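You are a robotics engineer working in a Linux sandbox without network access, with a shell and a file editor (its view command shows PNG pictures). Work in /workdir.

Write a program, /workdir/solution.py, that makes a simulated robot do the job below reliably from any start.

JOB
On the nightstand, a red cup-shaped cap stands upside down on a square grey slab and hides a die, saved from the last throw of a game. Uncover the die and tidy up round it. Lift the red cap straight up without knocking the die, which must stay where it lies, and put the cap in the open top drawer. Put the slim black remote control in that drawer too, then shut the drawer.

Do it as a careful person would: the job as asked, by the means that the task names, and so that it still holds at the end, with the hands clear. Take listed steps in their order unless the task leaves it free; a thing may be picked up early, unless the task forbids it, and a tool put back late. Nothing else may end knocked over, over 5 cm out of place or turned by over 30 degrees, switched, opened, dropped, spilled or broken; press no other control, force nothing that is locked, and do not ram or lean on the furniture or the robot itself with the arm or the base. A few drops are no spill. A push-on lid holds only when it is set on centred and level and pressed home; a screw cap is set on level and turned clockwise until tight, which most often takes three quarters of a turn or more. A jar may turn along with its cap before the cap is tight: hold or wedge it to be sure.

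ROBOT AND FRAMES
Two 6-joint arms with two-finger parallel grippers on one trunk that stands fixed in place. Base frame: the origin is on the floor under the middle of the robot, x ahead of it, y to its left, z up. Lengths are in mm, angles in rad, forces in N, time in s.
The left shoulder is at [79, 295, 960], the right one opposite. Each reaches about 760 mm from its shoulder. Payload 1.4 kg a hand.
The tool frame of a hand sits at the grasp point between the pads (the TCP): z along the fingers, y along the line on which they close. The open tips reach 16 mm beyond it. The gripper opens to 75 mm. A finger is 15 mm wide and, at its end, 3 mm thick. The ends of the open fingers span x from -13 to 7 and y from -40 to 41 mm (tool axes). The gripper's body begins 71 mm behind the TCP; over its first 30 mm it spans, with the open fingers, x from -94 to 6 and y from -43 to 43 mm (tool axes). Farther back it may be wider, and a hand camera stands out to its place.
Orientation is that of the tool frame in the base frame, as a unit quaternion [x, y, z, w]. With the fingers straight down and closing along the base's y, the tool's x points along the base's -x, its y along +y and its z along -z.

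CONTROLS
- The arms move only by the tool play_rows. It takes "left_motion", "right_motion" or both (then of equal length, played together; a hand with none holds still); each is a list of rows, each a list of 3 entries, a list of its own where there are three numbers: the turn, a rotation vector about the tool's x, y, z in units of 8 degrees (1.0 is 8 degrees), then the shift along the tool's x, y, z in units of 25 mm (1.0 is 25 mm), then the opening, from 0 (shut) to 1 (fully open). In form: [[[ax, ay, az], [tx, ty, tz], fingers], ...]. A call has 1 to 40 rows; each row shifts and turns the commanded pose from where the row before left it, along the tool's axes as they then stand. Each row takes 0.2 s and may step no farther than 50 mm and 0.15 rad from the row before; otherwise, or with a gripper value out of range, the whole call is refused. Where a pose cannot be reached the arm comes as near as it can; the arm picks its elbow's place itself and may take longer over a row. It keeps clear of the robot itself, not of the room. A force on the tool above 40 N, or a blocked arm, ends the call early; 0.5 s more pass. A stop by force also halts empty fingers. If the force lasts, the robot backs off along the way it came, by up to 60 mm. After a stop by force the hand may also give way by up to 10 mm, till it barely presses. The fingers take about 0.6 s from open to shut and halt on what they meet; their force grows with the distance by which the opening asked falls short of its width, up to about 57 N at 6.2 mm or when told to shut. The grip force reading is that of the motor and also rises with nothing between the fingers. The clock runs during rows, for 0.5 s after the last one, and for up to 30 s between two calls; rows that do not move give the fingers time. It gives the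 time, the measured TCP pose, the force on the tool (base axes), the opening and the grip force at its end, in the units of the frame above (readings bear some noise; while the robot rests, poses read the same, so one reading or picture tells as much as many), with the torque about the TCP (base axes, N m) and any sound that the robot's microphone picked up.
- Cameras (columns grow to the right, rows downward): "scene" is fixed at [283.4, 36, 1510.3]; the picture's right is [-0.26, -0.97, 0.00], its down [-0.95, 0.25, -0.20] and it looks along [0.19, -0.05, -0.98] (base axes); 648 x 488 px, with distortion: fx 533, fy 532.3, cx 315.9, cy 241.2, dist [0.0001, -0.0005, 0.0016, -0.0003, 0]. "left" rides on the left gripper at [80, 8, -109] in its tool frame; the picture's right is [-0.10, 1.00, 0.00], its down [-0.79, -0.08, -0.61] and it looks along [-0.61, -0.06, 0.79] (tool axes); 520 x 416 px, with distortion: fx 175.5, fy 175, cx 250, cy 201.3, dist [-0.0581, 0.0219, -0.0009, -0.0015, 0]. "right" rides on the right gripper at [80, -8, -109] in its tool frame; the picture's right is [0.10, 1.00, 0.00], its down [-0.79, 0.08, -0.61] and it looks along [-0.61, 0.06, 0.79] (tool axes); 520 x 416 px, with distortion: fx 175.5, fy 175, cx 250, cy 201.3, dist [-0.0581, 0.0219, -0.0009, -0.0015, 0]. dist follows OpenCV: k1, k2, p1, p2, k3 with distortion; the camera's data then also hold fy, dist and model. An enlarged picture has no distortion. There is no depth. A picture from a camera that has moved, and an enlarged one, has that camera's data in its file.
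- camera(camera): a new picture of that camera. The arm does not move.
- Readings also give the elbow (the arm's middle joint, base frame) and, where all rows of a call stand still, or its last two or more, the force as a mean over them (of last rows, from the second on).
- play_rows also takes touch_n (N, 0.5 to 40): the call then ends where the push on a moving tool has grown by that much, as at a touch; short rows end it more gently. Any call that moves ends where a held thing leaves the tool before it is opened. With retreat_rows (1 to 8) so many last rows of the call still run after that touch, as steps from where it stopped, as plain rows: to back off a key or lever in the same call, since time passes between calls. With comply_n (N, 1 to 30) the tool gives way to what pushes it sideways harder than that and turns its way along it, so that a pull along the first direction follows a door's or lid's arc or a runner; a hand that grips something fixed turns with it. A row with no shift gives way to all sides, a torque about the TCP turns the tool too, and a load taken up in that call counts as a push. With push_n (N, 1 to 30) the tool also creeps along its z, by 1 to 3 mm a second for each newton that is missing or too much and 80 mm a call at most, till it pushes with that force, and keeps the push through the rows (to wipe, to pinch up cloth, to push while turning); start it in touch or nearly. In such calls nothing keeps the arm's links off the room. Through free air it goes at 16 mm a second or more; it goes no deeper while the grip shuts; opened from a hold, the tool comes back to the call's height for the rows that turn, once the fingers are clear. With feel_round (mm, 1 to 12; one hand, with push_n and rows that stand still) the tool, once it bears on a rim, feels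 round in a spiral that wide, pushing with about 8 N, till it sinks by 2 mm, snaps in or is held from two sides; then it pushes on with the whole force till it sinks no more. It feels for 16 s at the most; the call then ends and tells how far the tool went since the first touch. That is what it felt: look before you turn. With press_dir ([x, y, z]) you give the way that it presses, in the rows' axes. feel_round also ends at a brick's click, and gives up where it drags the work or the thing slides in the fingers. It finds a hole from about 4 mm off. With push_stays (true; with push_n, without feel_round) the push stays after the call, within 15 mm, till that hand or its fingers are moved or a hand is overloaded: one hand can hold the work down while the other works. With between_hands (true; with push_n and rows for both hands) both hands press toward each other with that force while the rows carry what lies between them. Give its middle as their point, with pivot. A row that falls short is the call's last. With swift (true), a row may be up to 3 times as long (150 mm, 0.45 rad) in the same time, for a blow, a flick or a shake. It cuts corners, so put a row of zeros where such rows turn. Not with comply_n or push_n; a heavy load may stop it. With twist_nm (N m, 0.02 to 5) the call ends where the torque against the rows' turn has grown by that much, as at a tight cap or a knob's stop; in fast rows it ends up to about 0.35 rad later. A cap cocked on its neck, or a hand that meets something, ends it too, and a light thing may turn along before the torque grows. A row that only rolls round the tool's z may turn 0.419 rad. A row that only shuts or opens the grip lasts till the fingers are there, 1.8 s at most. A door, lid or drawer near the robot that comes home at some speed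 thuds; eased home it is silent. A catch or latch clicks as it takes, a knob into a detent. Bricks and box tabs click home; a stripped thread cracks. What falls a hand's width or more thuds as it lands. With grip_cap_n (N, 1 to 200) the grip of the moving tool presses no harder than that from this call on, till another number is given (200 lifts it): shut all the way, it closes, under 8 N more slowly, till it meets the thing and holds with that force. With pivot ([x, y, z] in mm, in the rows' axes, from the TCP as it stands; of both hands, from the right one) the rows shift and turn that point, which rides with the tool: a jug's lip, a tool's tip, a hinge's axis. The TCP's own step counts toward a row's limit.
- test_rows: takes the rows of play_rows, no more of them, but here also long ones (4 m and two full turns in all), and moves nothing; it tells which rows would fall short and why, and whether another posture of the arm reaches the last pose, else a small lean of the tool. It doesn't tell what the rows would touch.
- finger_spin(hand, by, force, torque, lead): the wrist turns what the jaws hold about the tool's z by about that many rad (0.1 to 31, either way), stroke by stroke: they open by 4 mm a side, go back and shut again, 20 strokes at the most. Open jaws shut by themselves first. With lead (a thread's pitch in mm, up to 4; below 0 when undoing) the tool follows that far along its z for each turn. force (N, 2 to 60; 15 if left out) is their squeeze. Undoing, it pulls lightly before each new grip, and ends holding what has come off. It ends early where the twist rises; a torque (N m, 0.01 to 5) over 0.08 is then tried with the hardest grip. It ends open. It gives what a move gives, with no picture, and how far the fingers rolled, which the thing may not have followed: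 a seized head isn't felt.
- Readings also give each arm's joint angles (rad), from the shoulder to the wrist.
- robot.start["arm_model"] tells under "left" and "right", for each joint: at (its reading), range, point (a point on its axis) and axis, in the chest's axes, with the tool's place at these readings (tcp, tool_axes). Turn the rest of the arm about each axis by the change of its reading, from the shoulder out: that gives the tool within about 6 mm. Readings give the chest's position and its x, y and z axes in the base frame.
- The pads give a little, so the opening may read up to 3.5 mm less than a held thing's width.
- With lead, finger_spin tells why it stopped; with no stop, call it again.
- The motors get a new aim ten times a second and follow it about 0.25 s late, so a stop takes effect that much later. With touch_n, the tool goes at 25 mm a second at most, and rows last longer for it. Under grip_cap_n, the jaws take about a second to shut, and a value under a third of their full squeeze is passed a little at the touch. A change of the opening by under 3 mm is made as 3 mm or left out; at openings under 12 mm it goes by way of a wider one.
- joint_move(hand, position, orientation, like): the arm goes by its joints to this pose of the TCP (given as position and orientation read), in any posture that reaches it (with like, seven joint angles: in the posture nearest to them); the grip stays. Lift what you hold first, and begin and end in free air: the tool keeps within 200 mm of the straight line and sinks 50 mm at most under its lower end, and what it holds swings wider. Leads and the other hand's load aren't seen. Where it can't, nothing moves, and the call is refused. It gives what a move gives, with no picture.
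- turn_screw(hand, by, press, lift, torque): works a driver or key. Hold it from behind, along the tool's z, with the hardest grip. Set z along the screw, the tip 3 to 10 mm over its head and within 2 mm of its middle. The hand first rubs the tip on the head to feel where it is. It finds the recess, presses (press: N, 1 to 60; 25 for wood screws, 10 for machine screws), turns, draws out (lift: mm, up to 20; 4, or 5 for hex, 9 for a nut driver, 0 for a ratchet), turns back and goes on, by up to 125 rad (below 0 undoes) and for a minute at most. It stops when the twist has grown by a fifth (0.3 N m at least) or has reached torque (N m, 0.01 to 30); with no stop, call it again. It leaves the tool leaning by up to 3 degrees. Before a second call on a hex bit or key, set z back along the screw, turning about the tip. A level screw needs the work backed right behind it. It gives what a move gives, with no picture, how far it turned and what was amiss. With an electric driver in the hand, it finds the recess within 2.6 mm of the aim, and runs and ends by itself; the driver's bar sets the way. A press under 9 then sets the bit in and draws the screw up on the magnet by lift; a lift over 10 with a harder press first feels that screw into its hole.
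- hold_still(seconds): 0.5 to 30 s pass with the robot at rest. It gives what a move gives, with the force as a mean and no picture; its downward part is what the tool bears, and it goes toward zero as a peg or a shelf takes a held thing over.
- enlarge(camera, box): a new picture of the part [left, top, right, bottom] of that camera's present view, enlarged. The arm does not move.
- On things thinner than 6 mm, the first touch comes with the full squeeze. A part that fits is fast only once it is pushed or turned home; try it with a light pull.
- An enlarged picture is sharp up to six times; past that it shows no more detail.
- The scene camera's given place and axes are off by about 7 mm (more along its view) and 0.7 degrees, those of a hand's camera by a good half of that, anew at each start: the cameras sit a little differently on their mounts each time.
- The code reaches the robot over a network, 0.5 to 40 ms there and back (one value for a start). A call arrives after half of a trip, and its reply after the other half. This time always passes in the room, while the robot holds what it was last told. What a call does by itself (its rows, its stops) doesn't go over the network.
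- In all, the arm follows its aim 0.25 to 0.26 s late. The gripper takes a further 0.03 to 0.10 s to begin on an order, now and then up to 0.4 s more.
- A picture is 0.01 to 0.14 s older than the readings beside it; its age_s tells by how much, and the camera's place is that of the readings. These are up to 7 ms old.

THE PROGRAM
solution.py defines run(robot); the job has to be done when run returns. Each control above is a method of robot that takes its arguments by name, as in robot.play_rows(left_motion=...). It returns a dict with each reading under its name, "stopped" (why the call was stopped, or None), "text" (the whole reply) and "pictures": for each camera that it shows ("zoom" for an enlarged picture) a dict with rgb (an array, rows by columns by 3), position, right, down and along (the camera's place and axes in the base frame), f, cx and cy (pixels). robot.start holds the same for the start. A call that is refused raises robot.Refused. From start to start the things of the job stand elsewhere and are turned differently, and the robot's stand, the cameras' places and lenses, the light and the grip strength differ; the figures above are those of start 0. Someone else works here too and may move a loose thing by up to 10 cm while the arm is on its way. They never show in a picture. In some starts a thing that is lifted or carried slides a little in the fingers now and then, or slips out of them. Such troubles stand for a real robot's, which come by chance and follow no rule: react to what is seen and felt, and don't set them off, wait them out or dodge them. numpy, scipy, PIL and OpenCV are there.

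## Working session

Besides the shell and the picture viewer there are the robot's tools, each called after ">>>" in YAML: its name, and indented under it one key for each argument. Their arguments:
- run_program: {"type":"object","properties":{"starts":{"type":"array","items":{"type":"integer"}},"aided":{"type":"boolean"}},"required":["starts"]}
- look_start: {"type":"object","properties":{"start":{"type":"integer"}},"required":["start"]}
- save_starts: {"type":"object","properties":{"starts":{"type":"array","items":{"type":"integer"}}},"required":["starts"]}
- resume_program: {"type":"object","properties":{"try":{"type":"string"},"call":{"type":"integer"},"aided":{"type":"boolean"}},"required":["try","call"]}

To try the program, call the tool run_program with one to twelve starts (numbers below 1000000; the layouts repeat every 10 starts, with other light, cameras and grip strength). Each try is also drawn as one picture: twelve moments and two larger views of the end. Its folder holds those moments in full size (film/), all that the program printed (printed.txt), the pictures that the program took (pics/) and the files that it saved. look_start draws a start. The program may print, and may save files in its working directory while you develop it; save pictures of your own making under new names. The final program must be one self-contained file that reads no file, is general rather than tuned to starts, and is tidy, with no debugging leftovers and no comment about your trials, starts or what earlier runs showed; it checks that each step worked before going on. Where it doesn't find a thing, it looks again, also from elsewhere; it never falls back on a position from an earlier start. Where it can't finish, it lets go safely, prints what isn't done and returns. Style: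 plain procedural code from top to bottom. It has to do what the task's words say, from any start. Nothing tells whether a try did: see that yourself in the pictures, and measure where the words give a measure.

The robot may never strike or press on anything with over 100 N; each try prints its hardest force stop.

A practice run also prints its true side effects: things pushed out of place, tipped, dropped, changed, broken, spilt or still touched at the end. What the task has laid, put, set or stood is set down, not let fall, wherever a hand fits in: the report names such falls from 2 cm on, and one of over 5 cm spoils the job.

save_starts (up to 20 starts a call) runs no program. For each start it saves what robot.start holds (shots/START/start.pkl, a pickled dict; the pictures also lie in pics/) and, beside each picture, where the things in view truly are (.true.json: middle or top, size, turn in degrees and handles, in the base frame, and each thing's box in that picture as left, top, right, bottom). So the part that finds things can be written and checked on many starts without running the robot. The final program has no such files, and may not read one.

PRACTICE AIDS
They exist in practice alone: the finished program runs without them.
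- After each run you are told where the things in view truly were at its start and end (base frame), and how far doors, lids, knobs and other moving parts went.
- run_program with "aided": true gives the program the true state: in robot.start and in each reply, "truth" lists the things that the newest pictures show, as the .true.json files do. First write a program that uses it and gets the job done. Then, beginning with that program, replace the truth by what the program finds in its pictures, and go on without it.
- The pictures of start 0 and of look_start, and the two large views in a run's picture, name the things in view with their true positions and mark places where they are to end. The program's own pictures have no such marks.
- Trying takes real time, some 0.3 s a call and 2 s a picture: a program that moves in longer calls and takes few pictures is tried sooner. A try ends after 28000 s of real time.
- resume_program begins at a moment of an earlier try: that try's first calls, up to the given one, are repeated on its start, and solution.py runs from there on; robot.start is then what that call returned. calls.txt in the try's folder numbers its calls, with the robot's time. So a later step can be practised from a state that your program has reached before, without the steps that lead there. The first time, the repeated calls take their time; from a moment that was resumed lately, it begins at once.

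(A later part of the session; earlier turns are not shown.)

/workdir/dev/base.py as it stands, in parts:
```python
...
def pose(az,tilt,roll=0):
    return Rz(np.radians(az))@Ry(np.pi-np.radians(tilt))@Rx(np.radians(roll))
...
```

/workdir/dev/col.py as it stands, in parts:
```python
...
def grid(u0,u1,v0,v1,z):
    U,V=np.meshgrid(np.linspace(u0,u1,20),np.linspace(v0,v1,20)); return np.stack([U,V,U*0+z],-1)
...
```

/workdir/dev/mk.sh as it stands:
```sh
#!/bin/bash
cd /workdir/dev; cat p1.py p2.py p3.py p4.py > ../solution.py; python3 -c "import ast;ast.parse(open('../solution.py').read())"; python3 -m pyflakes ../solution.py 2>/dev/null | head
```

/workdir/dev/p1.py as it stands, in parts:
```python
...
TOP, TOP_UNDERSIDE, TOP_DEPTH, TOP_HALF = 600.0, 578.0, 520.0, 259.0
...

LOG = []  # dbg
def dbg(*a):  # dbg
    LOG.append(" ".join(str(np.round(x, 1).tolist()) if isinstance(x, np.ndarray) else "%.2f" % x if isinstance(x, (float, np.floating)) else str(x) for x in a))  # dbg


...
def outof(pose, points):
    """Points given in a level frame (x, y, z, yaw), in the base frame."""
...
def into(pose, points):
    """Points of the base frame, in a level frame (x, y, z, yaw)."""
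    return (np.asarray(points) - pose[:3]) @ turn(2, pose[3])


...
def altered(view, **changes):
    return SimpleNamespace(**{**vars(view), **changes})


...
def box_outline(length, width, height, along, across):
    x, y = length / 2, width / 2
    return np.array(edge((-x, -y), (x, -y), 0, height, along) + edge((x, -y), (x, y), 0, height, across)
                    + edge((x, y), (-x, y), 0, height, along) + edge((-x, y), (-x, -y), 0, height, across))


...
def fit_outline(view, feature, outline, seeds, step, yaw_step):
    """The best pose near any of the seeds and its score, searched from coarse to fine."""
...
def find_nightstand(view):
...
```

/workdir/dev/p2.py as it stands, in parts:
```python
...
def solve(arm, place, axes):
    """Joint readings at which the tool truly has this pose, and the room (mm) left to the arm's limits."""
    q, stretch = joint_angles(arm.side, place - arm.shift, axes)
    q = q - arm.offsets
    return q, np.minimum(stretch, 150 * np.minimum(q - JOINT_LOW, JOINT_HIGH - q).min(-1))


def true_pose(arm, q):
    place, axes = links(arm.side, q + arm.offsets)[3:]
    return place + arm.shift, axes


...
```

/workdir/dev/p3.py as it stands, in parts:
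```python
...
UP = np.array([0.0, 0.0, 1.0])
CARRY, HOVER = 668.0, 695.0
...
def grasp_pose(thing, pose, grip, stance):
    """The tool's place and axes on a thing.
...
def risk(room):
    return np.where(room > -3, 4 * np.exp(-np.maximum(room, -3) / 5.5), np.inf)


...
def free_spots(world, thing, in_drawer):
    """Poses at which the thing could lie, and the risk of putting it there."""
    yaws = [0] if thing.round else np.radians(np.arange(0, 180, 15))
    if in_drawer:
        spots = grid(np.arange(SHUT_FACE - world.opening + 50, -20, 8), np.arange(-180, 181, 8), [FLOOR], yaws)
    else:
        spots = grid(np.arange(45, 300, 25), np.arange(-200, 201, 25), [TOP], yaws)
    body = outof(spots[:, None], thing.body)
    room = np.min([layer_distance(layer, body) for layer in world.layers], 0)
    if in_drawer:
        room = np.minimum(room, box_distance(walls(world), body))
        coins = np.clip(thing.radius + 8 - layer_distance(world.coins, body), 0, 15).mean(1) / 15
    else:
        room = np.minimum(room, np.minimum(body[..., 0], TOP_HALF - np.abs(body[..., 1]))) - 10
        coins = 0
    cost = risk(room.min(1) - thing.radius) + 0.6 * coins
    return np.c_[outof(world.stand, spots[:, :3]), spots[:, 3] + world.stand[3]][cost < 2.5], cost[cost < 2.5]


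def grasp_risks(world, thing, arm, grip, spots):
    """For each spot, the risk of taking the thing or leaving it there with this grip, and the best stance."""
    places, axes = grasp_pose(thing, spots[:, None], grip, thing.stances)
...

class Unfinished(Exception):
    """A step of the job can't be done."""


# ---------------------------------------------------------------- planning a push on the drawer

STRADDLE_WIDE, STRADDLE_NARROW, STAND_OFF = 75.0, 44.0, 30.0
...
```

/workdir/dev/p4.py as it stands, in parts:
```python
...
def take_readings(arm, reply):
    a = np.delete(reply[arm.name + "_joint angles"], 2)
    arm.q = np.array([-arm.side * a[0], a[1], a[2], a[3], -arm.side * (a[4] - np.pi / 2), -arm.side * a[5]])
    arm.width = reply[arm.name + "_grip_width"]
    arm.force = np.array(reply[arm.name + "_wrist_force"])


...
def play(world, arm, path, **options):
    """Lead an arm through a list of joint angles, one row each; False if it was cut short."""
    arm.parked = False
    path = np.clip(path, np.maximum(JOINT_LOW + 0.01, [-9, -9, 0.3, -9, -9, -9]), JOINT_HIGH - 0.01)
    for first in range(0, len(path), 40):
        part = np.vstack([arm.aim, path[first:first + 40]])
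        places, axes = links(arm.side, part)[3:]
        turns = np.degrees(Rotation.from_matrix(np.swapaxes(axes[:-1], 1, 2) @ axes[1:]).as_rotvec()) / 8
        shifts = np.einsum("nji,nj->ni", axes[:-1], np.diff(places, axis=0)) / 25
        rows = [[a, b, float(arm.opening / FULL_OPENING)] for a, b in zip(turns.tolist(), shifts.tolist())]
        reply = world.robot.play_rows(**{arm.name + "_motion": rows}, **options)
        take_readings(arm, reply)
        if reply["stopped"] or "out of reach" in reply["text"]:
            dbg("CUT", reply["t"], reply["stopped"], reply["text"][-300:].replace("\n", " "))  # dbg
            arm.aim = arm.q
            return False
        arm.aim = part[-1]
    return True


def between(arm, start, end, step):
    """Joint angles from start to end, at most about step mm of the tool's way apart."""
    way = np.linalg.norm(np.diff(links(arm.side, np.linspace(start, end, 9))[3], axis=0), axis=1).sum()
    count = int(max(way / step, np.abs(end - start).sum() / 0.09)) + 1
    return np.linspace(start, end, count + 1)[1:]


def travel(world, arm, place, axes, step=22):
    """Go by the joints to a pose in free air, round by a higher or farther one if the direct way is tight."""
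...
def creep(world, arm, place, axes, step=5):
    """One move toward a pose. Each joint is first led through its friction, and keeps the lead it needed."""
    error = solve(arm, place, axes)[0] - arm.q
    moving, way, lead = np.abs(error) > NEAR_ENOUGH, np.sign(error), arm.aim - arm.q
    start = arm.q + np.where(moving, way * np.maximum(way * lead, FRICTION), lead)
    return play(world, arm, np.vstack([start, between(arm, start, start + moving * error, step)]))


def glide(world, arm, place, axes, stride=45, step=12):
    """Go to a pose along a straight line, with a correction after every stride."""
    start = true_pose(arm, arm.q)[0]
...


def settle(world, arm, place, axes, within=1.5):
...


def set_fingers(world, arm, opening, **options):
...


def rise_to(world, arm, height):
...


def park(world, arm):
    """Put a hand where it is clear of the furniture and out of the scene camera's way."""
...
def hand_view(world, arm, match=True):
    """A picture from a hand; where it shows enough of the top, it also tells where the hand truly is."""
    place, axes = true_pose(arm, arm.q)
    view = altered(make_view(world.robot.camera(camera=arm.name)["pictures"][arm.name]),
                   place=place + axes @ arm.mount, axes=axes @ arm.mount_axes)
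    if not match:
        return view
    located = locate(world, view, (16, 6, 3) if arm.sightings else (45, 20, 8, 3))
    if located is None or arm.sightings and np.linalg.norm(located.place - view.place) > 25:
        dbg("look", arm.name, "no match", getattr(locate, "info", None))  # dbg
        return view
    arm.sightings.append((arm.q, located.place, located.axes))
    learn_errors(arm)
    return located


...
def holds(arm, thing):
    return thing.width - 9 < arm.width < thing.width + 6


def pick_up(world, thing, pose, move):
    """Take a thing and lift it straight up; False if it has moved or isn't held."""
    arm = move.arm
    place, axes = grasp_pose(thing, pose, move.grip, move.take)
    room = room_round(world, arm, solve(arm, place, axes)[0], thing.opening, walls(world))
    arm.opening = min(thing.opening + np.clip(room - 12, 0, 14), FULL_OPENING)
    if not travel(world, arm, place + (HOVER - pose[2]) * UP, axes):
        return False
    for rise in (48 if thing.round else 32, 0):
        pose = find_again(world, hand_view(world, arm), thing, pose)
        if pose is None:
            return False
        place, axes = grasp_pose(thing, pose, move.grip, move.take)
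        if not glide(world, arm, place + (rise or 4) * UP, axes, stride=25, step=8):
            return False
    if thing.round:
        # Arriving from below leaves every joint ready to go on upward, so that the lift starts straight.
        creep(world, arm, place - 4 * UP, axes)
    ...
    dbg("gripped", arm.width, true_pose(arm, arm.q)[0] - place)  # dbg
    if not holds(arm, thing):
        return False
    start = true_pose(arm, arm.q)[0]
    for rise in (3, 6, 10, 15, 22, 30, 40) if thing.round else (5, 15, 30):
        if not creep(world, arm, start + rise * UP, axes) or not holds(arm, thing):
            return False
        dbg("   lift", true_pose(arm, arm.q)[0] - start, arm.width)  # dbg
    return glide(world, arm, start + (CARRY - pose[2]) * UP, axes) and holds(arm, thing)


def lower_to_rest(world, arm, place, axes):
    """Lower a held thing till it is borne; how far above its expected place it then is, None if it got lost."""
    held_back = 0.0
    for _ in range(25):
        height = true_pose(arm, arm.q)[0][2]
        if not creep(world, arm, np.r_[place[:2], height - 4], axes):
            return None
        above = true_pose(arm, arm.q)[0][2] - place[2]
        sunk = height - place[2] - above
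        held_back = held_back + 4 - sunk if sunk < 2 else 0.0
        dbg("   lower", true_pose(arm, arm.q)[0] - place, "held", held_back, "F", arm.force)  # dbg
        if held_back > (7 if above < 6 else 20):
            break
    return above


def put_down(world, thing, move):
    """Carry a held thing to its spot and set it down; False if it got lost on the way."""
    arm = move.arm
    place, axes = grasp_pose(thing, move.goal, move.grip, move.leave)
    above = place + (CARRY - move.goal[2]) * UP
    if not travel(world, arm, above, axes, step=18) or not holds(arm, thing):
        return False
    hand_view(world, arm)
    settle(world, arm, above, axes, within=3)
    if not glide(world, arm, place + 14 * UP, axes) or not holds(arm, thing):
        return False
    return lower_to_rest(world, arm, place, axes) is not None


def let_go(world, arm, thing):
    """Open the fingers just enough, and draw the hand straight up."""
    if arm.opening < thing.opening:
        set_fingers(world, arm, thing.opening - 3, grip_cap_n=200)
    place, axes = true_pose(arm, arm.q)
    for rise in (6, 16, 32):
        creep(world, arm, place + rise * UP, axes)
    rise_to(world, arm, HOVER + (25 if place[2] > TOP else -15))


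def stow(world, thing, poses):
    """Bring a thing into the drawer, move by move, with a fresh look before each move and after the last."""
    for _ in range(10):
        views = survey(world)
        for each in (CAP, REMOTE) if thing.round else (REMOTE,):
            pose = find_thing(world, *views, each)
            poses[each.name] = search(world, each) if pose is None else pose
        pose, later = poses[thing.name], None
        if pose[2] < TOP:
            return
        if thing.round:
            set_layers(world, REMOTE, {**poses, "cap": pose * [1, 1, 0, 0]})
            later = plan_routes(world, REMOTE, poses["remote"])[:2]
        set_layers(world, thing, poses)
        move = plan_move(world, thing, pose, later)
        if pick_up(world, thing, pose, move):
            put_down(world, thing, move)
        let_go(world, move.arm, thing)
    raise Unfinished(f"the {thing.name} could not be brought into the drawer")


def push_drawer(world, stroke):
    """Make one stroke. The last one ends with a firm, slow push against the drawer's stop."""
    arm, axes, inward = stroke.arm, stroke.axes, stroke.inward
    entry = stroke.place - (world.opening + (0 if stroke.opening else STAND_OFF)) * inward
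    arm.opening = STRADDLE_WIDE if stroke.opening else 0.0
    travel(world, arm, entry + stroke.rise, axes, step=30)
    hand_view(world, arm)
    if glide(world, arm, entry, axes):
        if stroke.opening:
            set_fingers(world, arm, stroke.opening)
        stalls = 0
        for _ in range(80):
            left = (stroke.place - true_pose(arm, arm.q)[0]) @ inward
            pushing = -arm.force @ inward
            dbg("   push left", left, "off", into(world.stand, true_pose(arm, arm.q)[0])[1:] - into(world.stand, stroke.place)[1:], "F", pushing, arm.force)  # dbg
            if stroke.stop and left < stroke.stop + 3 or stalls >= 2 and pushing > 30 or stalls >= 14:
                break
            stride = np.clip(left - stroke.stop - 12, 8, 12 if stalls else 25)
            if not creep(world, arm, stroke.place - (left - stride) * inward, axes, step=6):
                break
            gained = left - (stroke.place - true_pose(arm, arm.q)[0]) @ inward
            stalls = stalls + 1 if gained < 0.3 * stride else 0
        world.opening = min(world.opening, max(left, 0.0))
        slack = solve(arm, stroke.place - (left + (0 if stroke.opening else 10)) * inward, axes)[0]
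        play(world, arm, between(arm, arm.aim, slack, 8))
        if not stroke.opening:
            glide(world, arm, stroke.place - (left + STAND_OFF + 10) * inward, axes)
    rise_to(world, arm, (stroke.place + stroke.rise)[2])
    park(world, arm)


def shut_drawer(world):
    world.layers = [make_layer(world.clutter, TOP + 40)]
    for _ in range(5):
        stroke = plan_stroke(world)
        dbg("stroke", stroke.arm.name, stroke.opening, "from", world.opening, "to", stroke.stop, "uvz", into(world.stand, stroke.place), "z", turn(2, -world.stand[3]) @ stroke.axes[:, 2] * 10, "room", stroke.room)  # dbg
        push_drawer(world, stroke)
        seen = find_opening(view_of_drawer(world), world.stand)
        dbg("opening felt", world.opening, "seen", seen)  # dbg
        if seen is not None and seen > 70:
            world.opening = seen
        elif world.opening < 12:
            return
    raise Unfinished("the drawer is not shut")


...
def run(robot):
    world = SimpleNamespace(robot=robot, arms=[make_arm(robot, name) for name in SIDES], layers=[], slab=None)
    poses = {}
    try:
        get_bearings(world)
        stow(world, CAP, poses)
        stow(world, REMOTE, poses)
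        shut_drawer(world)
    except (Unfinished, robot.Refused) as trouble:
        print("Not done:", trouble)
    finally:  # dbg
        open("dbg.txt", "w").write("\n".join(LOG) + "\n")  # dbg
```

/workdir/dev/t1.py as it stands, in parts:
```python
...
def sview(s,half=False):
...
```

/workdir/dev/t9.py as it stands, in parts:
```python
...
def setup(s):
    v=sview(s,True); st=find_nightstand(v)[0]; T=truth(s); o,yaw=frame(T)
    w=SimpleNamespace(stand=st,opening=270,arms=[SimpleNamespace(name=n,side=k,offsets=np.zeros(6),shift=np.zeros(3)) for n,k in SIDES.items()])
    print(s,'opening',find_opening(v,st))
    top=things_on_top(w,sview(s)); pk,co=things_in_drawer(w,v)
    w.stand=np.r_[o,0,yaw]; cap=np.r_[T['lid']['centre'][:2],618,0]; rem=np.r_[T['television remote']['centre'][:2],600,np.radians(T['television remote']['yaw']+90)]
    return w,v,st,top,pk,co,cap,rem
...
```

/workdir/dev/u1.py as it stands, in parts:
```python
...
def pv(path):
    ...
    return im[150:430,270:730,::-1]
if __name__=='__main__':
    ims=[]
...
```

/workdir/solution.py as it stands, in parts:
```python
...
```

>>> resume_program:
  try: "007_start6"
  call: 122

```text
start 6: the program ran to its end; ended at 239 s after 23 calls; force stops 1, the hardest at 40 N; side effects: nightstand drawer3 is still touched; picture: runs/008_start6/film.png
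truly, at the start (base frame, mm): lid middle [474.0, 177.0, 644.0], turned 135.0 degrees; top nightstand drawer compartment top [453.0, -94.0, 437.0], turned -45.0 degrees; television remote middle [575.0, 213.0, 607.0], turned -145.0 degrees; top nightstand drawer middle [453.0, -93.0, 469.0], slid to 270.0 (shut 0.0, open 330.0); plaster model base middle [474.0, 177.0, 609.0], turned 135.0 degrees; remote quieter button middle [552.0, 245.0, 616.0], slid to -0.0 (shut 0.0, open 2.0); remote louder button middle [566.0, 226.0, 616.0], slid to -0.0 (shut 0.0, open 2.0); remote source button middle [579.0, 207.0, 616.0], slid to -0.0 (shut 0.0, open 2.0); remote power button middle [592.0, 188.0, 616.0], slid to -0.0 (shut 0.0, open 2.0); handheld console power button middle [638.0, 71.0, 620.0], slid to -0.0 (shut 0.0, open 2.0); handheld console right thumb stick middle [664.0, 99.0, 623.0], turned to -0.0 degrees (shut 0.0, open 20.0); nickel middle [328.0, -116.0, 438.0], turned 35.0 degrees; oat bar middle [462.0, -217.0, 445.0], turned -46.0 degrees; nickel middle [357.0, -87.0, 438.0], turned -102.0 degrees; dime middle [297.0, -87.0, 438.0], turned 3.0 degrees; dime middle [330.0, -58.0, 438.0], turned -9.0 degrees
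truly, at the end (base frame, mm): lid middle [569.0, 62.0, 463.0], turned 84.0 degrees; television remote middle [657.0, 99.0, 454.0], turned -133.0 degrees; top nightstand drawer middle [644.0, 97.0, 469.0], slid to -0.0 (shut 0.0, open 330.0); die middle [474.0, 177.0, 626.0], turned 135.0 degrees; oat bar middle [658.0, -21.0, 445.0], turned -46.0 degrees; nickel middle [522.0, 82.0, 438.0], turned 35.0 degrees; oat bar middle [721.0, 33.0, 445.0], turned -38.0 degrees; remote power button middle [678.0, 80.0, 467.0], slid to -0.0 (shut 0.0, open 2.0); remote source button middle [661.0, 96.0, 464.0], slid to -0.0 (shut 0.0, open 2.0); nickel middle [552.0, 108.0, 438.0], turned -102.0 degrees; handheld console middle [705.0, 31.0, 611.0], turned 137.0 degrees; remote louder button middle [644.0, 111.0, 460.0], slid to -0.0 (shut 0.0, open 2.0); handheld console power button middle [638.0, 71.0, 620.0], slid to -0.0 (shut 0.0, open 2.0); dime middle [492.0, 108.0, 438.0], turned 3.0 degrees; nickel middle [584.0, 137.0, 438.0], turned -10.0 degrees; dime middle [526.0, 138.0, 438.0], turned -9.0 degrees
truly, parts that move: top nightstand drawer slides from 0 (shut) to 330 (open) mm: 270 at the start, -0 to 270 on the way, -0 at the end; remote quieter button slides from 0 (shut) to 2 (open) mm: -0 at the start, -0 to -0 on the way, -0 at the end; remote louder button slides from 0 (shut) to 2 (open) mm: -0 at the start, -0 to -0 on the way, -0 at the end; remote source button slides from 0 (shut) to 2 (open) mm: -0 at the start, -0 to -0 on the way, -0 at the end; remote power button slides from 0 (shut) to 2 (open) mm: -0 at the start, -0 to -0 on the way, -0 at the end; handheld console power button slides from 0 (shut) to 2 (open) mm: -0 at the start, -0 to -0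 on the way, -0 at the end; handheld console right thumb stick turns from 0 (shut) to 20 (open) degrees: -0 at the start, -0 to -0 on the way, -0 at the end; handheld console left thumb stick turns from 0 (shut) to 20 (open) degrees: -0 at the start, -0 to -0 on the way, -0 at the end
```

```bash
cd /workdir && cat runs/008_start6/dbg.txt | cut -c1-200
```

```text
0 [5.6 0.2 0.1] F [-5.7 -0.2  3.1] q [0.035, 1.77, 0.0, 1.388, -0.834, 0.983, 1.065] None []
1 [11.3  0.3  0.2] F [-6.   0.6  7.1] q [0.045, 1.772, 0.0, 1.368, -0.817, 0.993, 1.073] None []
2 [17.1  0.6  0.3] F [-6.  -0.8  5.5] q [0.056, 1.777, 0.0, 1.346, -0.806, 1.0, 1.08] None []
3 [22.8  0.6  0.4] F [-8.5  1.6  8.7] q [0.065, 1.782, 0.0, 1.321, -0.789, 1.005, 1.087] None []
4 [29.3  0.5  0.7] F [-6.2 -0.4  4.6] q [0.075, 1.789, 0.0, 1.293, -0.771, 1.011, 1.096] None []
5 [34.8  0.7  0.7] F [-6.6  1.   4.8] q [0.084, 1.794, 0.0, 1.271, -0.759, 1.018, 1.103] None []
6 [40.7  0.6  0.8] F [-7.6  1.2  6.5] q [0.093, 1.799, 0.0, 1.244, -0.738, 1.025, 1.11] None []
7 [46.5  0.8  1.1] F [-7.8  0.8  5.8] q [0.101, 1.806, 0.0, 1.216, -0.719, 1.031, 1.117] None []
8 [53.3  0.7  1.2] F [-6.2  0.6  5.8] q [0.112, 1.817, 0.0, 1.183, -0.705, 1.037, 1.124] None []
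9 [58.5  1.1  1.1] F [-9.2  2.1  8.3] q [0.12, 1.822, 0.0, 1.159, -0.684, 1.045, 1.129] None []
10 [64.6  0.8  1.6] F [-6.6  1.5  4.4] q [0.127, 1.833, 0.0, 1.126, -0.667, 1.049, 1.136] None []
11 [77.8  4.   5.4] F [-2.5  1.8  2.7] q [0.15, 1.841, 0.0, 1.084, -0.658, 1.059, 1.147] None ['heard: thud']
12 [85.6  1.4 10.7] F [-6.8  3.1  7.8] q [0.154, 1.843, 0.0, 1.052, -0.641, 1.058, 1.155] None []
13 [86.3  0.6  7.9] F [-9.6  3.5  7. ] q [0.15, 1.861, 0.0, 1.014, -0.602, 1.045, 1.159] None []
14 [86.7 -0.4  4.9] F [-12.    2.2  10.4] q [0.15, 1.873, 0.0, 0.979, -0.567, 1.044, 1.162] None []
15 [87.9 -1.3  2.4] F [-8.3 -2.3  2.9] q [0.148, 1.887, 0.0, 0.946, -0.531, 1.044, 1.168] None []
16 [88.  -2.1 -1.3] F [-16.3   0.6  10.9] q [0.148, 1.902, 0.0, 0.911, -0.496, 1.045, 1.171] None []
17 [88.7 -3.  -5.4] F [-16.3  -0.1  10.9] q [0.148, 1.923, 0.0, 0.867, -0.456, 1.052, 1.175] None []
18 [ 89.4  -3.6 -11.3] F [-20.8   2.   13.7] q [0.15, 1.953, 0.0, 0.806, -0.403, 1.056, 1.176] None []
19 [ 91.1  -5.2 -14.2] F [-13.   -6.5   3.6] q [0.15, 1.976, 0.0, 0.749, -0.351, 1.058, 1.178] None []
20 [ 91.9  -7.1 -18. ] F [-19.9  -1.1  12.9] q [0.15, 2.002, 0.0, 0.688, -0.3, 1.068, 1.18] None []
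21 [ 94.1  -9.5 -19.7] F [-16.2  -5.4   8. ] q [0.152, 2.025, 0.0, 0.62, -0.232, 1.077, 1.178] None []
22 [ 89.   -7.  -26.3] F [ 5.2 -4.5 -6.9] q [0.155, 2.025, 0.0, 0.597, -0.141, 1.105, 1.162] stopped in row 1 (right hand): the force on the tool passed its limit at 40 N (the readings are from after 
t: 239.1
left_position: [281.2, 319.7, 898.9]
left_orientation: [0.001, 1.0, 0.001, 0.001]
left_wrist_force: [-0.4, -0.7, -0.8]
left_wrist_torque: [0.02, -0.03, -0.01]
left_grip_width: 42.2
left_grip_force: 0.1
left_joint angles: [-0.073, 0.031, 0.0, 2.122, 0.988, 1.573, -0.075]
left_elbow: [87.9, 302.1, 1224.0]
right_position: [579.3, -106.0, 489.4]
right_orientation: [0.378, 0.842, 0.366, 0.117]
right_wrist_force: [6.8, 0.5, -6.9]
right_wrist_torque: [-0.19, 0.1, 0.02]
right_grip_width: 0.0
right_grip_force: 0.1
right_joint angles: [0.155, 2.025, 0.0, 0.597, -0.141, 1.105, 1.162]
right_elbow: [314.0, -260.1, 844.0]
right joints allow a turn about the tool's z of: [0.873, -3.316]
chest position: [0.1, 0.2, 960.0]
chest axes: [[1.0, 0.0002, 0.0], [-0.0002, 1.0, 0.0], [0.0, 0.0, 1.0]]
stops so far: 1, the hardest at 40 N
stopped in row 1 (right hand): the force on the tool passed its limit at 40 N (the readings are from after the stop); the commanded pose is now the measured one
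```

```bash
cd /workdir/dev && python3 - <<'E'
s=open('p4.py').read()
a=s.index('def push_drawer'); b=s.index('def shut_drawer')
s=s[:a]+'''def push_drawer(world, stroke):
    """Make one stroke. The last one ends with a slow push against the drawer's stop, firm unless it was heard."""
    arm, axes, inward = stroke.arm, stroke.axes, stroke.inward

    def way_left():
        return (stroke.place - true_pose(arm, arm.q)[0]) @ inward

    def joints_at(left):
        return solve(arm, stroke.place - left * inward, axes)[0]

    entry = stroke.place - (world.opening + (0 if stroke.opening else STAND_OFF)) * inward
    arm.opening = STRADDLE_WIDE if stroke.opening else 0.0
    if travel(world, arm, entry + stroke.rise, axes, step=30) and glide(world, arm, entry, axes):
        if stroke.opening:
            set_fingers(world, arm, stroke.opening)
        held_back, home, left, going = 0.0, False, way_left(), True
        while going and held_back < (12 if home else 40 if left < 5 else 70) and left > (stroke.stop or -40) + 3:
            stride = 6 if held_back else np.clip(left - (stroke.stop or 30), 6, 30)
            going = play(world, arm, between(arm, arm.aim, arm.aim + joints_at(left - stride) - joints_at(left), 5))
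            gained, left = left - way_left(), way_left()
            held_back = held_back + stride - gained if gained < 0.5 * stride else 0.0
            home = home or left < 25 and "heard" in arm.report
            dbg("   push left", left, "off", into(world.stand, true_pose(arm, arm.q)[0])[1:] - into(world.stand, stroke.place)[1:], "F", -arm.force @ inward, held_back, home)  # dbg
        world.opening = min(world.opening, max(left, 0.0))
        play(world, arm, between(arm, arm.aim, joints_at(left + (0 if stroke.opening else 10)), 8))
        if not stroke.opening:
            glide(world, arm, stroke.place - (left + STAND_OFF + 10) * inward, axes)
    rise_to(world, arm, (stroke.place + stroke.rise)[2])
    park(world, arm)


'''+s[b:]
s=s.replace('''    arm.force = np.array(reply[arm.name + "_wrist_force"])
''','''    arm.report = reply["text"]
    arm.force = np.array(reply[arm.name + "_wrist_force"])  # dbg
    [dbg("SOUND", reply["t"], l) for l in reply["text"].split("\\n") if "heard" in l]  # dbg
''')
a=s.index('def put_down'); b=s.index('def let_go')
s=s[:a]+'''def put_down(world, thing, move):
    """Carry a held thing to its spot and set it down; False if it is lost or can't be got there."""
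    arm = move.arm
    place, axes = grasp_pose(thing, move.goal, move.grip, move.leave)
    above = place + (CARRY - move.goal[2]) * UP
    rise_to(world, arm, above[2])
    if not (holds(arm, thing) and travel(world, arm, above, axes, step=18) and holds(arm, thing)):
        return False
    hand_view(world, arm)
    settle(world, arm, above, axes, within=3)
    return glide(world, arm, place + 14 * UP, axes) and holds(arm, thing) and lower_to_rest(world, arm, place, axes)


'''+s[b:]
s=s.replace('''"""Lower a held thing till it is borne; how far above its expected place it then is, None if it got lost."""''','''"""Lower a held thing till it is borne; False if the hand is stopped too high for that."""''')
s=s.replace('''        if not creep(world, arm, np.r_[place[:2], height - 4], axes):
            return None
''','''        if not creep(world, arm, np.r_[place[:2], height - 4], axes):
            break
''')
s=s.replace('''            break
    return above
''','''            break
    return true_pose(arm, arm.q)[0][2] - place[2] < 25
''')
s=s.replace('''        if pick_up(world, thing, pose, move):
            put_down(world, thing, move)
        let_go(world, move.arm, thing)
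''','''        pick_up(world, thing, pose, move)
        for _ in range(3):
            if not holds(move.arm, thing) or put_down(world, thing, move):
                break
            dbg("PUT DOWN FAILED", move.arm.width)  # dbg
            if holds(move.arm, thing):
                world.barred.append(move.goal)
                move = plan_rest(world, thing, move)
        let_go(world, move.arm, thing)
''')
s=s.replace("return thing.width - 9 < arm.width < thing.width + 6","return arm.opening == 0 and thing.width - 9 < arm.width < thing.width + 6")
a=s.index('def pick_up'); b=s.index('def lower_to_rest')
t=s[a:b].replace("return False","return").replace("Take a thing and lift it straight up; False if it has moved or isn't held.","Take a thing and lift it straight up; give up early if it has moved or isn't held.")
t=t.replace("    return glide(world, arm, start + (CARRY - pose[2]) * UP, axes) and holds(arm, thing)\n","    glide(world, arm, start + (CARRY - pose[2]) * UP, axes)\n")
s=s[:a]+t+s[b:]
s=s.replace("layers=[], slab=None)","layers=[], slab=None,\n                            barred=[])")
s=s.replace('''dbg("look", arm.name, "no match", getattr(locate, "info", None))''','''dbg("look", arm.name, "no match")''')
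open('p4.py','w').write(s)
s=open('p3.py').read()
s=s.replace('''    cost = risk(room.min(1) - thing.radius) + 0.6 * coins
    return np.c_[outof(world.stand, spots[:, :3]), spots[:, 3] + world.stand[3]][cost < 2.5], cost[cost < 2.5]
''','''    cost = risk(room.min(1) - thing.radius) + 0.6 * coins
    spots = np.c_[outof(world.stand, spots[:, :3]), spots[:, 3] + world.stand[3]]
    for spot in world.barred:
        cost[np.linalg.norm(spots[:, :3] - spot[:3], axis=1) < 25] = np.inf
    return spots[cost < 2.5], cost[cost < 2.5]
''')
s=s.replace('''class Unfinished(Exception):
    """A step of the job can't be done."""
''','''def plan_rest(world, thing, move):
    """A spot on the top where a hand can leave what it holds."""
    spots, lying = free_spots(world, thing, False)
    risks, stances = grasp_risks(world, thing, move.arm, move.grip, spots)
    best = (risks + lying).argmin()
    return altered(move, goal=spots[best], leave=thing.stances[stances[best]])
''')
open('p3.py','w').write(s)
s=open('p1.py').read()
s=s.replace('''LOG = []  # dbg''','''
class Unfinished(Exception):
    """A step of the job can't be done."""

LOG = []  # dbg''')
open('p1.py','w').write(s)
E
sed -i 's/opening=270,arms/opening=270,barred=[],arms/' t9.py; ./mk.sh; python3 -c "import ast;ast.parse(open('../solution.py').read())"
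```

```text
(no output)
```

>>> run_program:
  starts: [12,15,11]

```text
start 12: the program ran to its end; ended at 316 s after 115 calls; force stops 0; side effects: none; picture: runs/009_start12/film.png
truly, at the start (base frame, mm): lid middle [660.0, 140.0, 644.0], turned 90.0 degrees; top nightstand drawer compartment top [454.0, -37.0, 437.0], turned -90.0 degrees; television remote middle [697.0, 57.0, 607.0], turned -84.0 degrees; top nightstand drawer middle [455.0, -37.0, 469.0], slid to 270.0 (shut 0.0, open 330.0); plaster model base middle [660.0, 140.0, 609.0], turned 90.0 degrees; remote quieter button middle [658.0, 53.0, 616.0], slid to -0.0 (shut 0.0, open 2.0); remote louder button middle [681.0, 55.0, 616.0], slid to -0.0 (shut 0.0, open 2.0); remote source button middle [704.0, 58.0, 616.0], slid to -0.0 (shut 0.0, open 2.0); quarter middle [391.0, 119.0, 438.0], turned -15.0 degrees; quarter middle [349.0, 118.0, 438.0], turned -73.0 degrees; quarter middle [435.0, 118.0, 438.0], turned -154.0 degrees; dime middle [393.0, 76.0, 438.0], turned -54.0 degrees; dime middle [348.0, 79.0, 438.0], turned -42.0 degrees; quarter middle [477.0, 118.0, 438.0], turned -65.0 degrees; remote power button middle [727.0, 60.0, 616.0], slid to -0.0 (shut 0.0, open 2.0); dime middle [433.0, 79.0, 438.0], turned -155.0 degrees
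truly, at the end (base frame, mm): lid middle [660.0, 140.0, 644.0], turned 90.0 degrees; top nightstand drawer compartment top [454.0, -37.0, 437.0], turned -90.0 degrees; television remote middle [697.0, 57.0, 607.0], turned -84.0 degrees; top nightstand drawer middle [455.0, -37.0, 469.0], slid to 270.0 (shut 0.0, open 330.0); plaster model base middle [660.0, 140.0, 609.0], turned 90.0 degrees; remote louder button middle [681.0, 55.0, 616.0], slid to -0.0 (shut 0.0, open 2.0); remote quieter button middle [658.0, 53.0, 616.0], slid to -0.0 (shut 0.0, open 2.0); remote source button middle [704.0, 58.0, 616.0], slid to -0.0 (shut 0.0, open 2.0); remote power button middle [727.0, 60.0, 616.0], slid to -0.0 (shut 0.0, open 2.0); handheld console power button middle [701.0, -51.0, 620.0], slid to -0.0 (shut 0.0, open 2.0); handheld console right thumb stick middle [739.0, -50.0, 623.0], turned to -0.0 degrees (shut 0.0, open 20.0); handheld console middle [721.0, -126.0, 611.0], turned 92.0 degrees; quarter middle [477.0, 118.0, 438.0], turned -65.0 degrees; handheld console left thumb stick middle [744.0, -202.0, 623.0], turned to -0.0 degrees (shut 0.0, open 20.0); dime middle [476.0, 77.0, 438.0], turned -159.0 degrees; nickel middle [474.0, 36.0, 438.0], turned -17.0 degrees
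truly, parts that move: top nightstand drawer slides from 0 (shut) to 330 (open) mm: 270 at the start, 270 to 270 on the way, 270 at the end; remote quieter button slides from 0 (shut) to 2 (open) mm: -0 at the start, -0 to -0 on the way, -0 at the end; remote louder button slides from 0 (shut) to 2 (open) mm: -0 at the start, -0 to -0 on the way, -0 at the end; remote source button slides from 0 (shut) to 2 (open) mm: -0 at the start, -0 to -0 on the way, -0 at the end; remote power button slides from 0 (shut) to 2 (open) mm: -0 at the start, -0 to -0 on the way, -0 at the end; handheld console power button slides from 0 (shut) to 2 (open) mm: -0 at the start, -0 to -0 on the way, -0 at the end; handheld console right thumb stick turns from 0 (shut) to 20 (open) degrees: -0 at the start, -0 to -0 on the way, -0 at the end; handheld console right stick base turns from 0 (shut) to 20 (open) degrees: 0 at the start, 0 to 0 on the way, 0 at the end
Not done: the cap could not be brought into the drawer

start 15: the program ran to its end; ended at 328 s after 122 calls; force stops 0; side effects: none; picture: runs/009_start15/film.png
truly, at the start (base frame, mm): lid middle [360.0, 110.0, 644.0], turned 180.0 degrees; top nightstand drawer compartment top [537.0, -96.0, 437.0], turned 0.0 degrees; television remote middle [452.0, 269.0, 607.0], turned 17.0 degrees; top nightstand drawer middle [537.0, -96.0, 469.0], slid to 270.0 (shut 0.0, open 330.0); plaster model base middle [360.0, 110.0, 609.0], turned 180.0 degrees; remote quieter button middle [464.0, 232.0, 616.0], slid to -0.0 (shut 0.0, open 2.0); remote louder button middle [457.0, 254.0, 616.0], slid to -0.0 (shut 0.0, open 2.0); remote source button middle [450.0, 275.0, 616.0], slid to -0.0 (shut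 0.0, open 2.0); remote power button middle [443.0, 297.0, 616.0], slid to -0.0 (shut 0.0, open 2.0); handheld console right thumb stick middle [550.0, 189.0, 623.0], turned to -0.0 degrees (shut 0.0, open 20.0); handheld console power button middle [551.0, 151.0, 620.0], slid to -0.0 (shut 0.0, open 2.0); handheld console middle [626.0, 171.0, 611.0], turned -178.0 degrees; handheld console left thumb stick middle [702.0, 194.0, 623.0], turned to -0.0 degrees (shut 0.0, open 20.0); bedside lamp middle [718.0, 425.0, 846.0], turned 180.0 degrees
truly, at the end (base frame, mm): lid middle [360.0, 110.0, 644.0], turned 180.0 degrees; top nightstand drawer compartment top [537.0, -96.0, 437.0], turned 0.0 degrees; television remote middle [452.0, 269.0, 607.0], turned 17.0 degrees; top nightstand drawer middle [537.0, -96.0, 469.0], slid to 270.0 (shut 0.0, open 330.0); plaster model base middle [360.0, 110.0, 609.0], turned 180.0 degrees; remote quieter button middle [464.0, 232.0, 616.0], slid to -0.0 (shut 0.0, open 2.0); remote louder button middle [457.0, 254.0, 616.0], slid to -0.0 (shut 0.0, open 2.0); remote source button middle [450.0, 275.0, 616.0], slid to -0.0 (shut 0.0, open 2.0); handheld console power button middle [551.0, 151.0, 620.0], slid to -0.0 (shut 0.0, open 2.0); remote power button middle [443.0, 297.0, 616.0], slid to -0.0 (shut 0.0, open 2.0); handheld console right thumb stick middle [550.0, 189.0, 623.0], turned to -0.0 degrees (shut 0.0, open 20.0); handheld console middle [626.0, 171.0, 611.0], turned -178.0 degrees; quarter middle [382.0, -73.0, 438.0], turned 25.0 degrees; dime middle [423.0, -74.0, 438.0], turned -69.0 degrees; nickel middle [464.0, -76.0, 438.0], turned 73.0 degrees; handheld console left thumb stick middle [702.0, 194.0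, 623.0], turned to -0.0 degrees (shut 0.0, open 20.0)
truly, parts that move: top nightstand drawer slides from 0 (shut) to 330 (open) mm: 270 at the start, 270 to 270 on the way, 270 at the end; remote quieter button slides from 0 (shut) to 2 (open) mm: -0 at the start, -0 to -0 on the way, -0 at the end; remote louder button slides from 0 (shut) to 2 (open) mm: -0 at the start, -0 to -0 on the way, -0 at the end; remote source button slides from 0 (shut) to 2 (open) mm: -0 at the start, -0 to -0 on the way, -0 at the end; remote power button slides from 0 (shut) to 2 (open) mm: -0 at the start, -0 to -0 on the way, -0 at the end; handheld console right thumb stick turns from 0 (shut) to 20 (open) degrees: -0 at the start, -0 to -0 on the way, -0 at the end; handheld console power button slides from 0 (shut) to 2 (open) mm: -0 at the start, -0 to -0 on the way, -0 at the end; handheld console left thumb stick turns from 0 (shut) to 20 (open) degrees: -0 at the start, -0 to -0 on the way, -0 at the end
Not done: the cap could not be brought into the drawer

start 11: the program ran to its end; ended at 332 s after 189 calls; force stops 0; side effects: none; picture: runs/009_start11/film.png
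truly, at the start (base frame, mm): lid middle [544.0, 177.0, 644.0], turned 135.0 degrees; top nightstand drawer compartment top [524.0, -94.0, 437.0], turned -45.0 degrees; television remote middle [677.0, 203.0, 607.0], turned -154.0 degrees; top nightstand drawer middle [524.0, -93.0, 469.0], slid to 270.0 (shut 0.0, open 330.0); nickel middle [398.0, -116.0, 438.0], turned 35.0 degrees; dime middle [367.0, -87.0, 438.0], turned 3.0 degrees; nickel middle [427.0, -87.0, 438.0], turned -102.0 degrees; quarter middle [340.0, -59.0, 438.0], turned -28.0 degrees; dime middle [401.0, -58.0, 438.0], turned -9.0 degrees; quarter middle [370.0, -28.0, 438.0], turned 30.0 degrees; nickel middle [459.0, -58.0, 438.0], turned -11.0 degrees; dime middle [427.0, -27.0, 438.0], turned -110.0 degrees; quarter middle [400.0, 2.0, 438.0], turned -109.0 degrees; plaster model base middle [544.0, 177.0, 609.0], turned 135.0 degrees; nickel middle [487.0, -28.0, 438.0], turned 28.0 degrees; dime middle [459.0, 2.0, 438.0], turned -114.0 degrees
truly, at the end (base frame, mm): lid middle [705.0, 106.0, 463.0], turned 95.0 degrees; television remote middle [619.0, 82.0, 445.0], turned 179.0 degrees; top nightstand drawer middle [715.0, 97.0, 469.0], slid to -0.0 (shut 0.0, open 330.0); die middle [545.0, 177.0, 626.0], turned 135.0 degrees; plaster model base middle [545.0, 177.0, 609.0], turned 135.0 degrees
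truly, parts that move: top nightstand drawer slides from 0 (shut) to 330 (open) mm: 270 at the start, 0 to 270 on the way, -0 at the end; remote source button slides from 0 (shut) to 2 (open) mm: -0 at the start, -0 to -0 on the way, -0 at the end; remote louder button slides from 0 (shut) to 2 (open) mm: -0 at the start, -0 to -0 on the way, -0 at the end; remote power button slides from 0 (shut) to 2 (open) mm: -0 at the start, -0 to -0 on the way, -0 at the end; remote quieter button slides from 0 (shut) to 2 (open) mm: -0 at the start, -0 to -0 on the way, -0 at the end; handheld console power button slides from 0 (shut) to 2 (open) mm: -0 at the start, -0 to -0 on the way, -0 at the end; handheld console right thumb stick turns from 0 (shut) to 20 (open) degrees: -0 at the start, -0 to -0 on the way, -0 at the end; handheld console left thumb stick turns from 0 (shut) to 20 (open) degrees: -0 at the start, -0 to -0 on the way, -0 at the end
```

```bash
cd /workdir && head -42 runs/009_start12/dbg.txt | cut -c1-170; echo ======; head -32 runs/009_start15/dbg.txt | cut -c1-170; ls runs/009_start12/pics/*.png | head -30 | xargs -n1 basename | tr '\n' ' '
```

```text
stand [535.8, -27.8] -0.70 0.80 opening 272.00
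slab [198.4, -145.8, 600.0] 0.66
survey opening 272.00
travel left path 0 room 20
mount left [5.8, 0.8, -3.0] 0.66
look left (108, 127) surprise [14.3, 12.4, -2.4] [2.3, -0.3, -0.2] shift [12.7, 2.4, -1.0] offs [0.3, 0.1, 0.0, 0.7, -2.0, 1.1]
travel left path 0 room 20
travel right path 0 room 20
mount right [-5.2, 1.2, -1.2] 0.55
look right (140, 157) surprise [10.1, 4.7, 0.3] [0.9, -0.5, 0.2] shift [7.4, 1.7, -0.6] offs [-0.0, 0.0, -0.2, -0.6, -0.7, -0.1]
travel right path 0 room 20
slab [198.4, -145.9, 600.0] 0.67
survey opening 272.00
find cap [147.4, 180.4, 600.0] yaw 0.00 score 0.95
find remote [174.4, 93.2, 600.0] yaw 5.04 score 0.91
plan cap risk 2.43 left d 0.00 tilt 44.00 final [-80.0, 20.0, 437.0]
   uvz [147.4, 180.4, 600.0] head 350.00 roll 0.00 reach 26.48 room 27.78
   uvz [-80.0, 20.0, 437.0] head 309.30 roll 0.00 reach 44.77 room 21.71
travel left path 0 room 20
look left (60, 64) surprise [0.9, -2.1, 0.8] [-0.8, 0.3, -0.5] shift [15.1, 5.4, -0.7] offs [0.1, 0.1, 0.0, 0.8, -1.2, 0.7]
find cap [165.1, 169.3, 600.0] yaw 0.00 score 0.55
   moved by [17.5, -11.4] 0.00
travel left path 0 room 20
slab [198.4, -145.9, 600.0] 0.67
survey opening 272.00
find cap [147.4, 180.4, 600.0] yaw 0.00 score 0.95
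find remote [174.4, 93.2, 600.0] yaw 5.12 score 0.91
plan cap risk 2.40 left d 0.00 tilt 44.00 final [-144.0, 20.0, 437.0]
   uvz [147.4, 180.4, 600.0] head 350.00 roll 0.00 reach 27.87 room 27.78
   uvz [-144.0, 20.0, 437.0] head 249.30 roll 0.00 reach 43.66 room 19.27
travel left path 0 room 20
look left (60, 64) surprise [-0.2, 0.1, -0.4] [0.0, 0.1, -0.1] shift [15.2, 5.2, -0.6] offs [0.1, 0.1, 0.0, 0.9, -1.2, 0.7]
find cap [163.1, 169.2, 600.0] yaw 0.00 score 0.58
   moved by [15.6, -11.5] 0.00
travel left path 0 room 20
slab [198.3, -146.0, 600.0] 0.67
survey opening 272.00
find cap [147.3, 180.5, 600.0] yaw 0.00 score 0.95
find remote [174.2, 93.2, 600.0] yaw 5.24 score 0.91
plan cap risk 2.38 left d 0.00 tilt 44.00 final [-80.0, 20.0, 437.0]
   uvz [147.3, 180.5, 600.0] head 340.00 roll 0.00 reach 27.82 room 27.78
   uvz [-80.0, 20.0, 437.0] head 309.30 roll 0.00 reach 44.44 room 21.71
======
stand [530.2, -45.0] 89.59 0.42 opening 270.00
slab [205.4, -147.7, 600.0] 0.63
survey opening 269.00
travel left path 0 room 20
mount left [8.8, 0.8, -3.2] 0.65
look left (164, 187) surprise [-3.2, -14.1, 1.3] [-0.0, -2.3, -1.3] shift [-11.0, -8.7, -1.2] offs [-0.6, -0.2, -0.1, -1.9, -0.6, 0.9]
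travel left path 0 room 20
travel right path 0 room 20
mount right [-2.0, -4.8, 4.4] 0.82
look right (124, 140) surprise [-1.9, -18.2, -3.7] [-1.9, -1.0, 1.8] shift [-4.7, -11.4, -2.2] offs [-0.1, 0.1, 0.2, 0.2, 1.5, -2.3]
travel right path 0 room 20
slab [205.0, -147.9, 600.0] 0.62
survey opening 269.00
find cap [141.9, 183.2, 600.0] yaw 0.00 score 0.89
find remote [298.1, 85.7, 600.0] yaw 107.87 score 0.86
plan cap risk 1.29 right d 0.00 tilt 44.00 final [-149.0, 20.0, 437.0]
   uvz [141.9, 183.2, 600.0] head 40.00 roll 0.00 reach 133.49 room 34.25
   uvz [-149.0, 20.0, 437.0] head 319.59 roll 0.00 reach 43.85 room 18.35
travel right path 0 room 20
look right (70, 76) surprise [0.5, -4.9, -3.2] [-0.0, 0.0, 0.8] shift [-0.3, -16.5, -5.4] offs [0.2, -0.2, 0.7, 0.0, 1.2, -2.6]
find cap [162.2, 148.3, 600.0] yaw 0.00 score 0.49
travel right path 0 room 20
slab [199.3, -32.8, 600.0] 0.62
survey opening 269.00
find cap [142.1, 183.1, 600.0] yaw 0.00 score 0.89
find remote [298.1, 85.8, 600.0] yaw 107.78 score 0.86
plan cap risk 1.29 right d 0.00 tilt 44.00 final [-149.0, 20.0, 437.0]
   uvz [142.1, 183.1, 600.0] head 40.00 roll 0.00 reach 133.88 room 34.25
   uvz [-149.0, 20.0, 437.0] head 319.59 roll 0.00 reach 45.70 room 18.35
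travel right path 0 room 20
look right (71, 77) surprise [0.3, -0.4, -0.3] [0.1, -0.4, -0.0] shift [-0.9, -16.7, -6.2] offs [0.2, -0.3, 0.7, -0.1, 1.4, -2.7]
find cap [160.1, 151.4, 600.0] yaw 0.00 score 0.50
000_left.png 000_right.png 000_scene.png 003_scene.png 004_zoom.png 005_zoom.png 008_zoom.png 009_left.png 015_zoom.png 016_right.png 020_zoom.png 021_zoom.png 025_left.png 034_zoom.png 035_zoom.png 039_left.png 048_zoom.png 049_zoom.png 053_left.png 060_zoom.png 061_zoom.png 065_left.png 072_zoom.png 073_zoom.png 077_left.png 084_zoom.png 085_zoom.png 089_left.png 096_zoom.png 097_zoom.png 
```

```bash
cd /workdir/dev && cat > u5.py <<'E'
exec(open('u1.py').read().split("if __name__")[0])
import glob
from col import truth,frame
O=box_outline(89.0, 89.0, 17.0, 8, 8)
def lightness_of(rgb):
    r,_,b=cv2.split(rgb)
    return 8*np.clip(b/np.median(r),0,1)*np.clip((b/(r+1)-0.5)/0.25,0,1)/4
C=[]
for s in range(1,11): v=sview(s,True); C.append((s,v,find_nightstand(v)[0]))
for run in sorted(glob.glob('../runs/00[79]_*')):
    l=open(run+'/dbg.txt').readline().replace('[','').replace(']','').replace(',','').split(); st=np.array([float(l[1]),float(l[2]),0,np.radians(float(l[3]))])
    C.append((run,pv(run+'/pics/004_zoom'),st))
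C.append(('after',pv('../runs/007_start6/pics/078_zoom'),C[10][2]))
for s in range(11,40): v=sview(s,True); C.append((s,v,find_nightstand(v)[0]))
pickle.dump(C,open('tv.pkl','wb'))
for s,v,st in C:
    seeds = grid(np.arange(40, 450, 10), np.arange(-220, 221, 10), [TOP], np.radians(np.arange(0, 90, 10)))
    near=np.hypot(seeds[:,0]-138,seeds[:,1]-177)<80
    seeds[:, :3] = outof(st, seeds[:, :3]); out=[]
    for m in(near,~near):
        p,sc=fit_outline(v, lightness_of(v.rgb), O, seeds[m], 10, 0.17); out.append('%s %.2f'%(into(st,p[:3])[:2].round(),sc))
    print(s,*out,sep=' | ')
E
python3 u5.py
```

```text
1 | [ 60. 160.] 0.00 | [  40. -220.] 0.00
2 | [ 60. 160.] 0.00 | [  40. -220.] 0.00
3 | [ 60. 160.] 0.00 | [  40. -220.] 0.00
4 | [ 60. 160.] 0.00 | [  40. -220.] 0.00
5 | [ 60. 160.] 0.00 | [  40. -220.] 0.00
6 | [ 60. 160.] 0.00 | [  40. -220.] 0.00
7 | [ 60. 160.] 0.00 | [  40. -220.] 0.00
8 | [ 60. 160.] 0.00 | [  40. -220.] 0.00
9 | [ 60. 160.] 0.00 | [  40. -220.] 0.00
10 | [ 60. 160.] 0.00 | [  40. -220.] 0.00
../runs/007_start6 | [140. 177.] 0.96 | [198. -33.] 0.44
../runs/009_start11 | [134. 178.] 0.82 | [ 198. -134.] 0.39
../runs/009_start12 | [138. 177.] 0.76 | [195. -32.] 0.43
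../runs/009_start15 | [139. 177.] 0.75 | [ 206. -140.] 0.43
after | [140. 177.] 0.96 | [198. -33.] 0.45
11 | [135. 178.] 0.79 | [ 198. -133.] 0.41
12 | [139. 178.] 0.66 | [196. -39.] 0.38
13 | [142. 175.] 0.91 | [ 204. -150.] 0.51
14 | [138. 179.] 0.63 | [ 204. -138.] 0.46
15 | [138. 177.] 0.66 | [ 207. -138.] 0.45
16 | [140. 179.] 0.84 | [ 204. -142.] 0.48
17 | [137. 180.] 0.64 | [191. -32.] 0.35
18 | [145. 191.] 0.59 | [ 209. -136.] 0.46
19 | [141. 175.] 0.90 | [ 200. -147.] 0.46
20 | [142. 179.] 0.76 | [ 203. -145.] 0.48
21 | [137. 177.] 0.80 | [196. -40.] 0.43
22 | [145. 182.] 0.87 | [198. -32.] 0.42
23 | [138. 179.] 0.77 | [197. -32.] 0.33
24 | [140. 180.] 0.96 | [ 199. -143.] 0.52
25 | [138. 177.] 0.93 | [ 201. -139.] 0.46
26 | [140. 179.] 0.80 | [ 208. -143.] 0.52
27 | [141. 178.] 0.64 | [199. -34.] 0.41
28 | [137. 175.] 0.33 | [ 195. -147.] 0.37
29 | [137. 177.] 0.67 | [ 206. -140.] 0.45
30 | [138. 177.] 0.70 | [443. -76.] 0.38
31 | [137. 175.] 0.77 | [ 201. -139.] 0.38
32 | [137. 179.] 0.47 | [194. -28.] 0.35
33 | [135. 178.] 0.59 | [192. -28.] 0.36
34 | [133. 180.] 0.55 | [433.  24.] 0.39
35 | [142. 189.] 0.69 | [204. -33.] 0.44
36 | [140. 177.] 0.43 | [ 203. -138.] 0.42
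37 | [138. 178.] 0.93 | [198. -40.] 0.45
38 | [137. 179.] 0.63 | [198. -39.] 0.39
39 | [136. 177.] 0.85 | [ 199. -138.] 0.46
```

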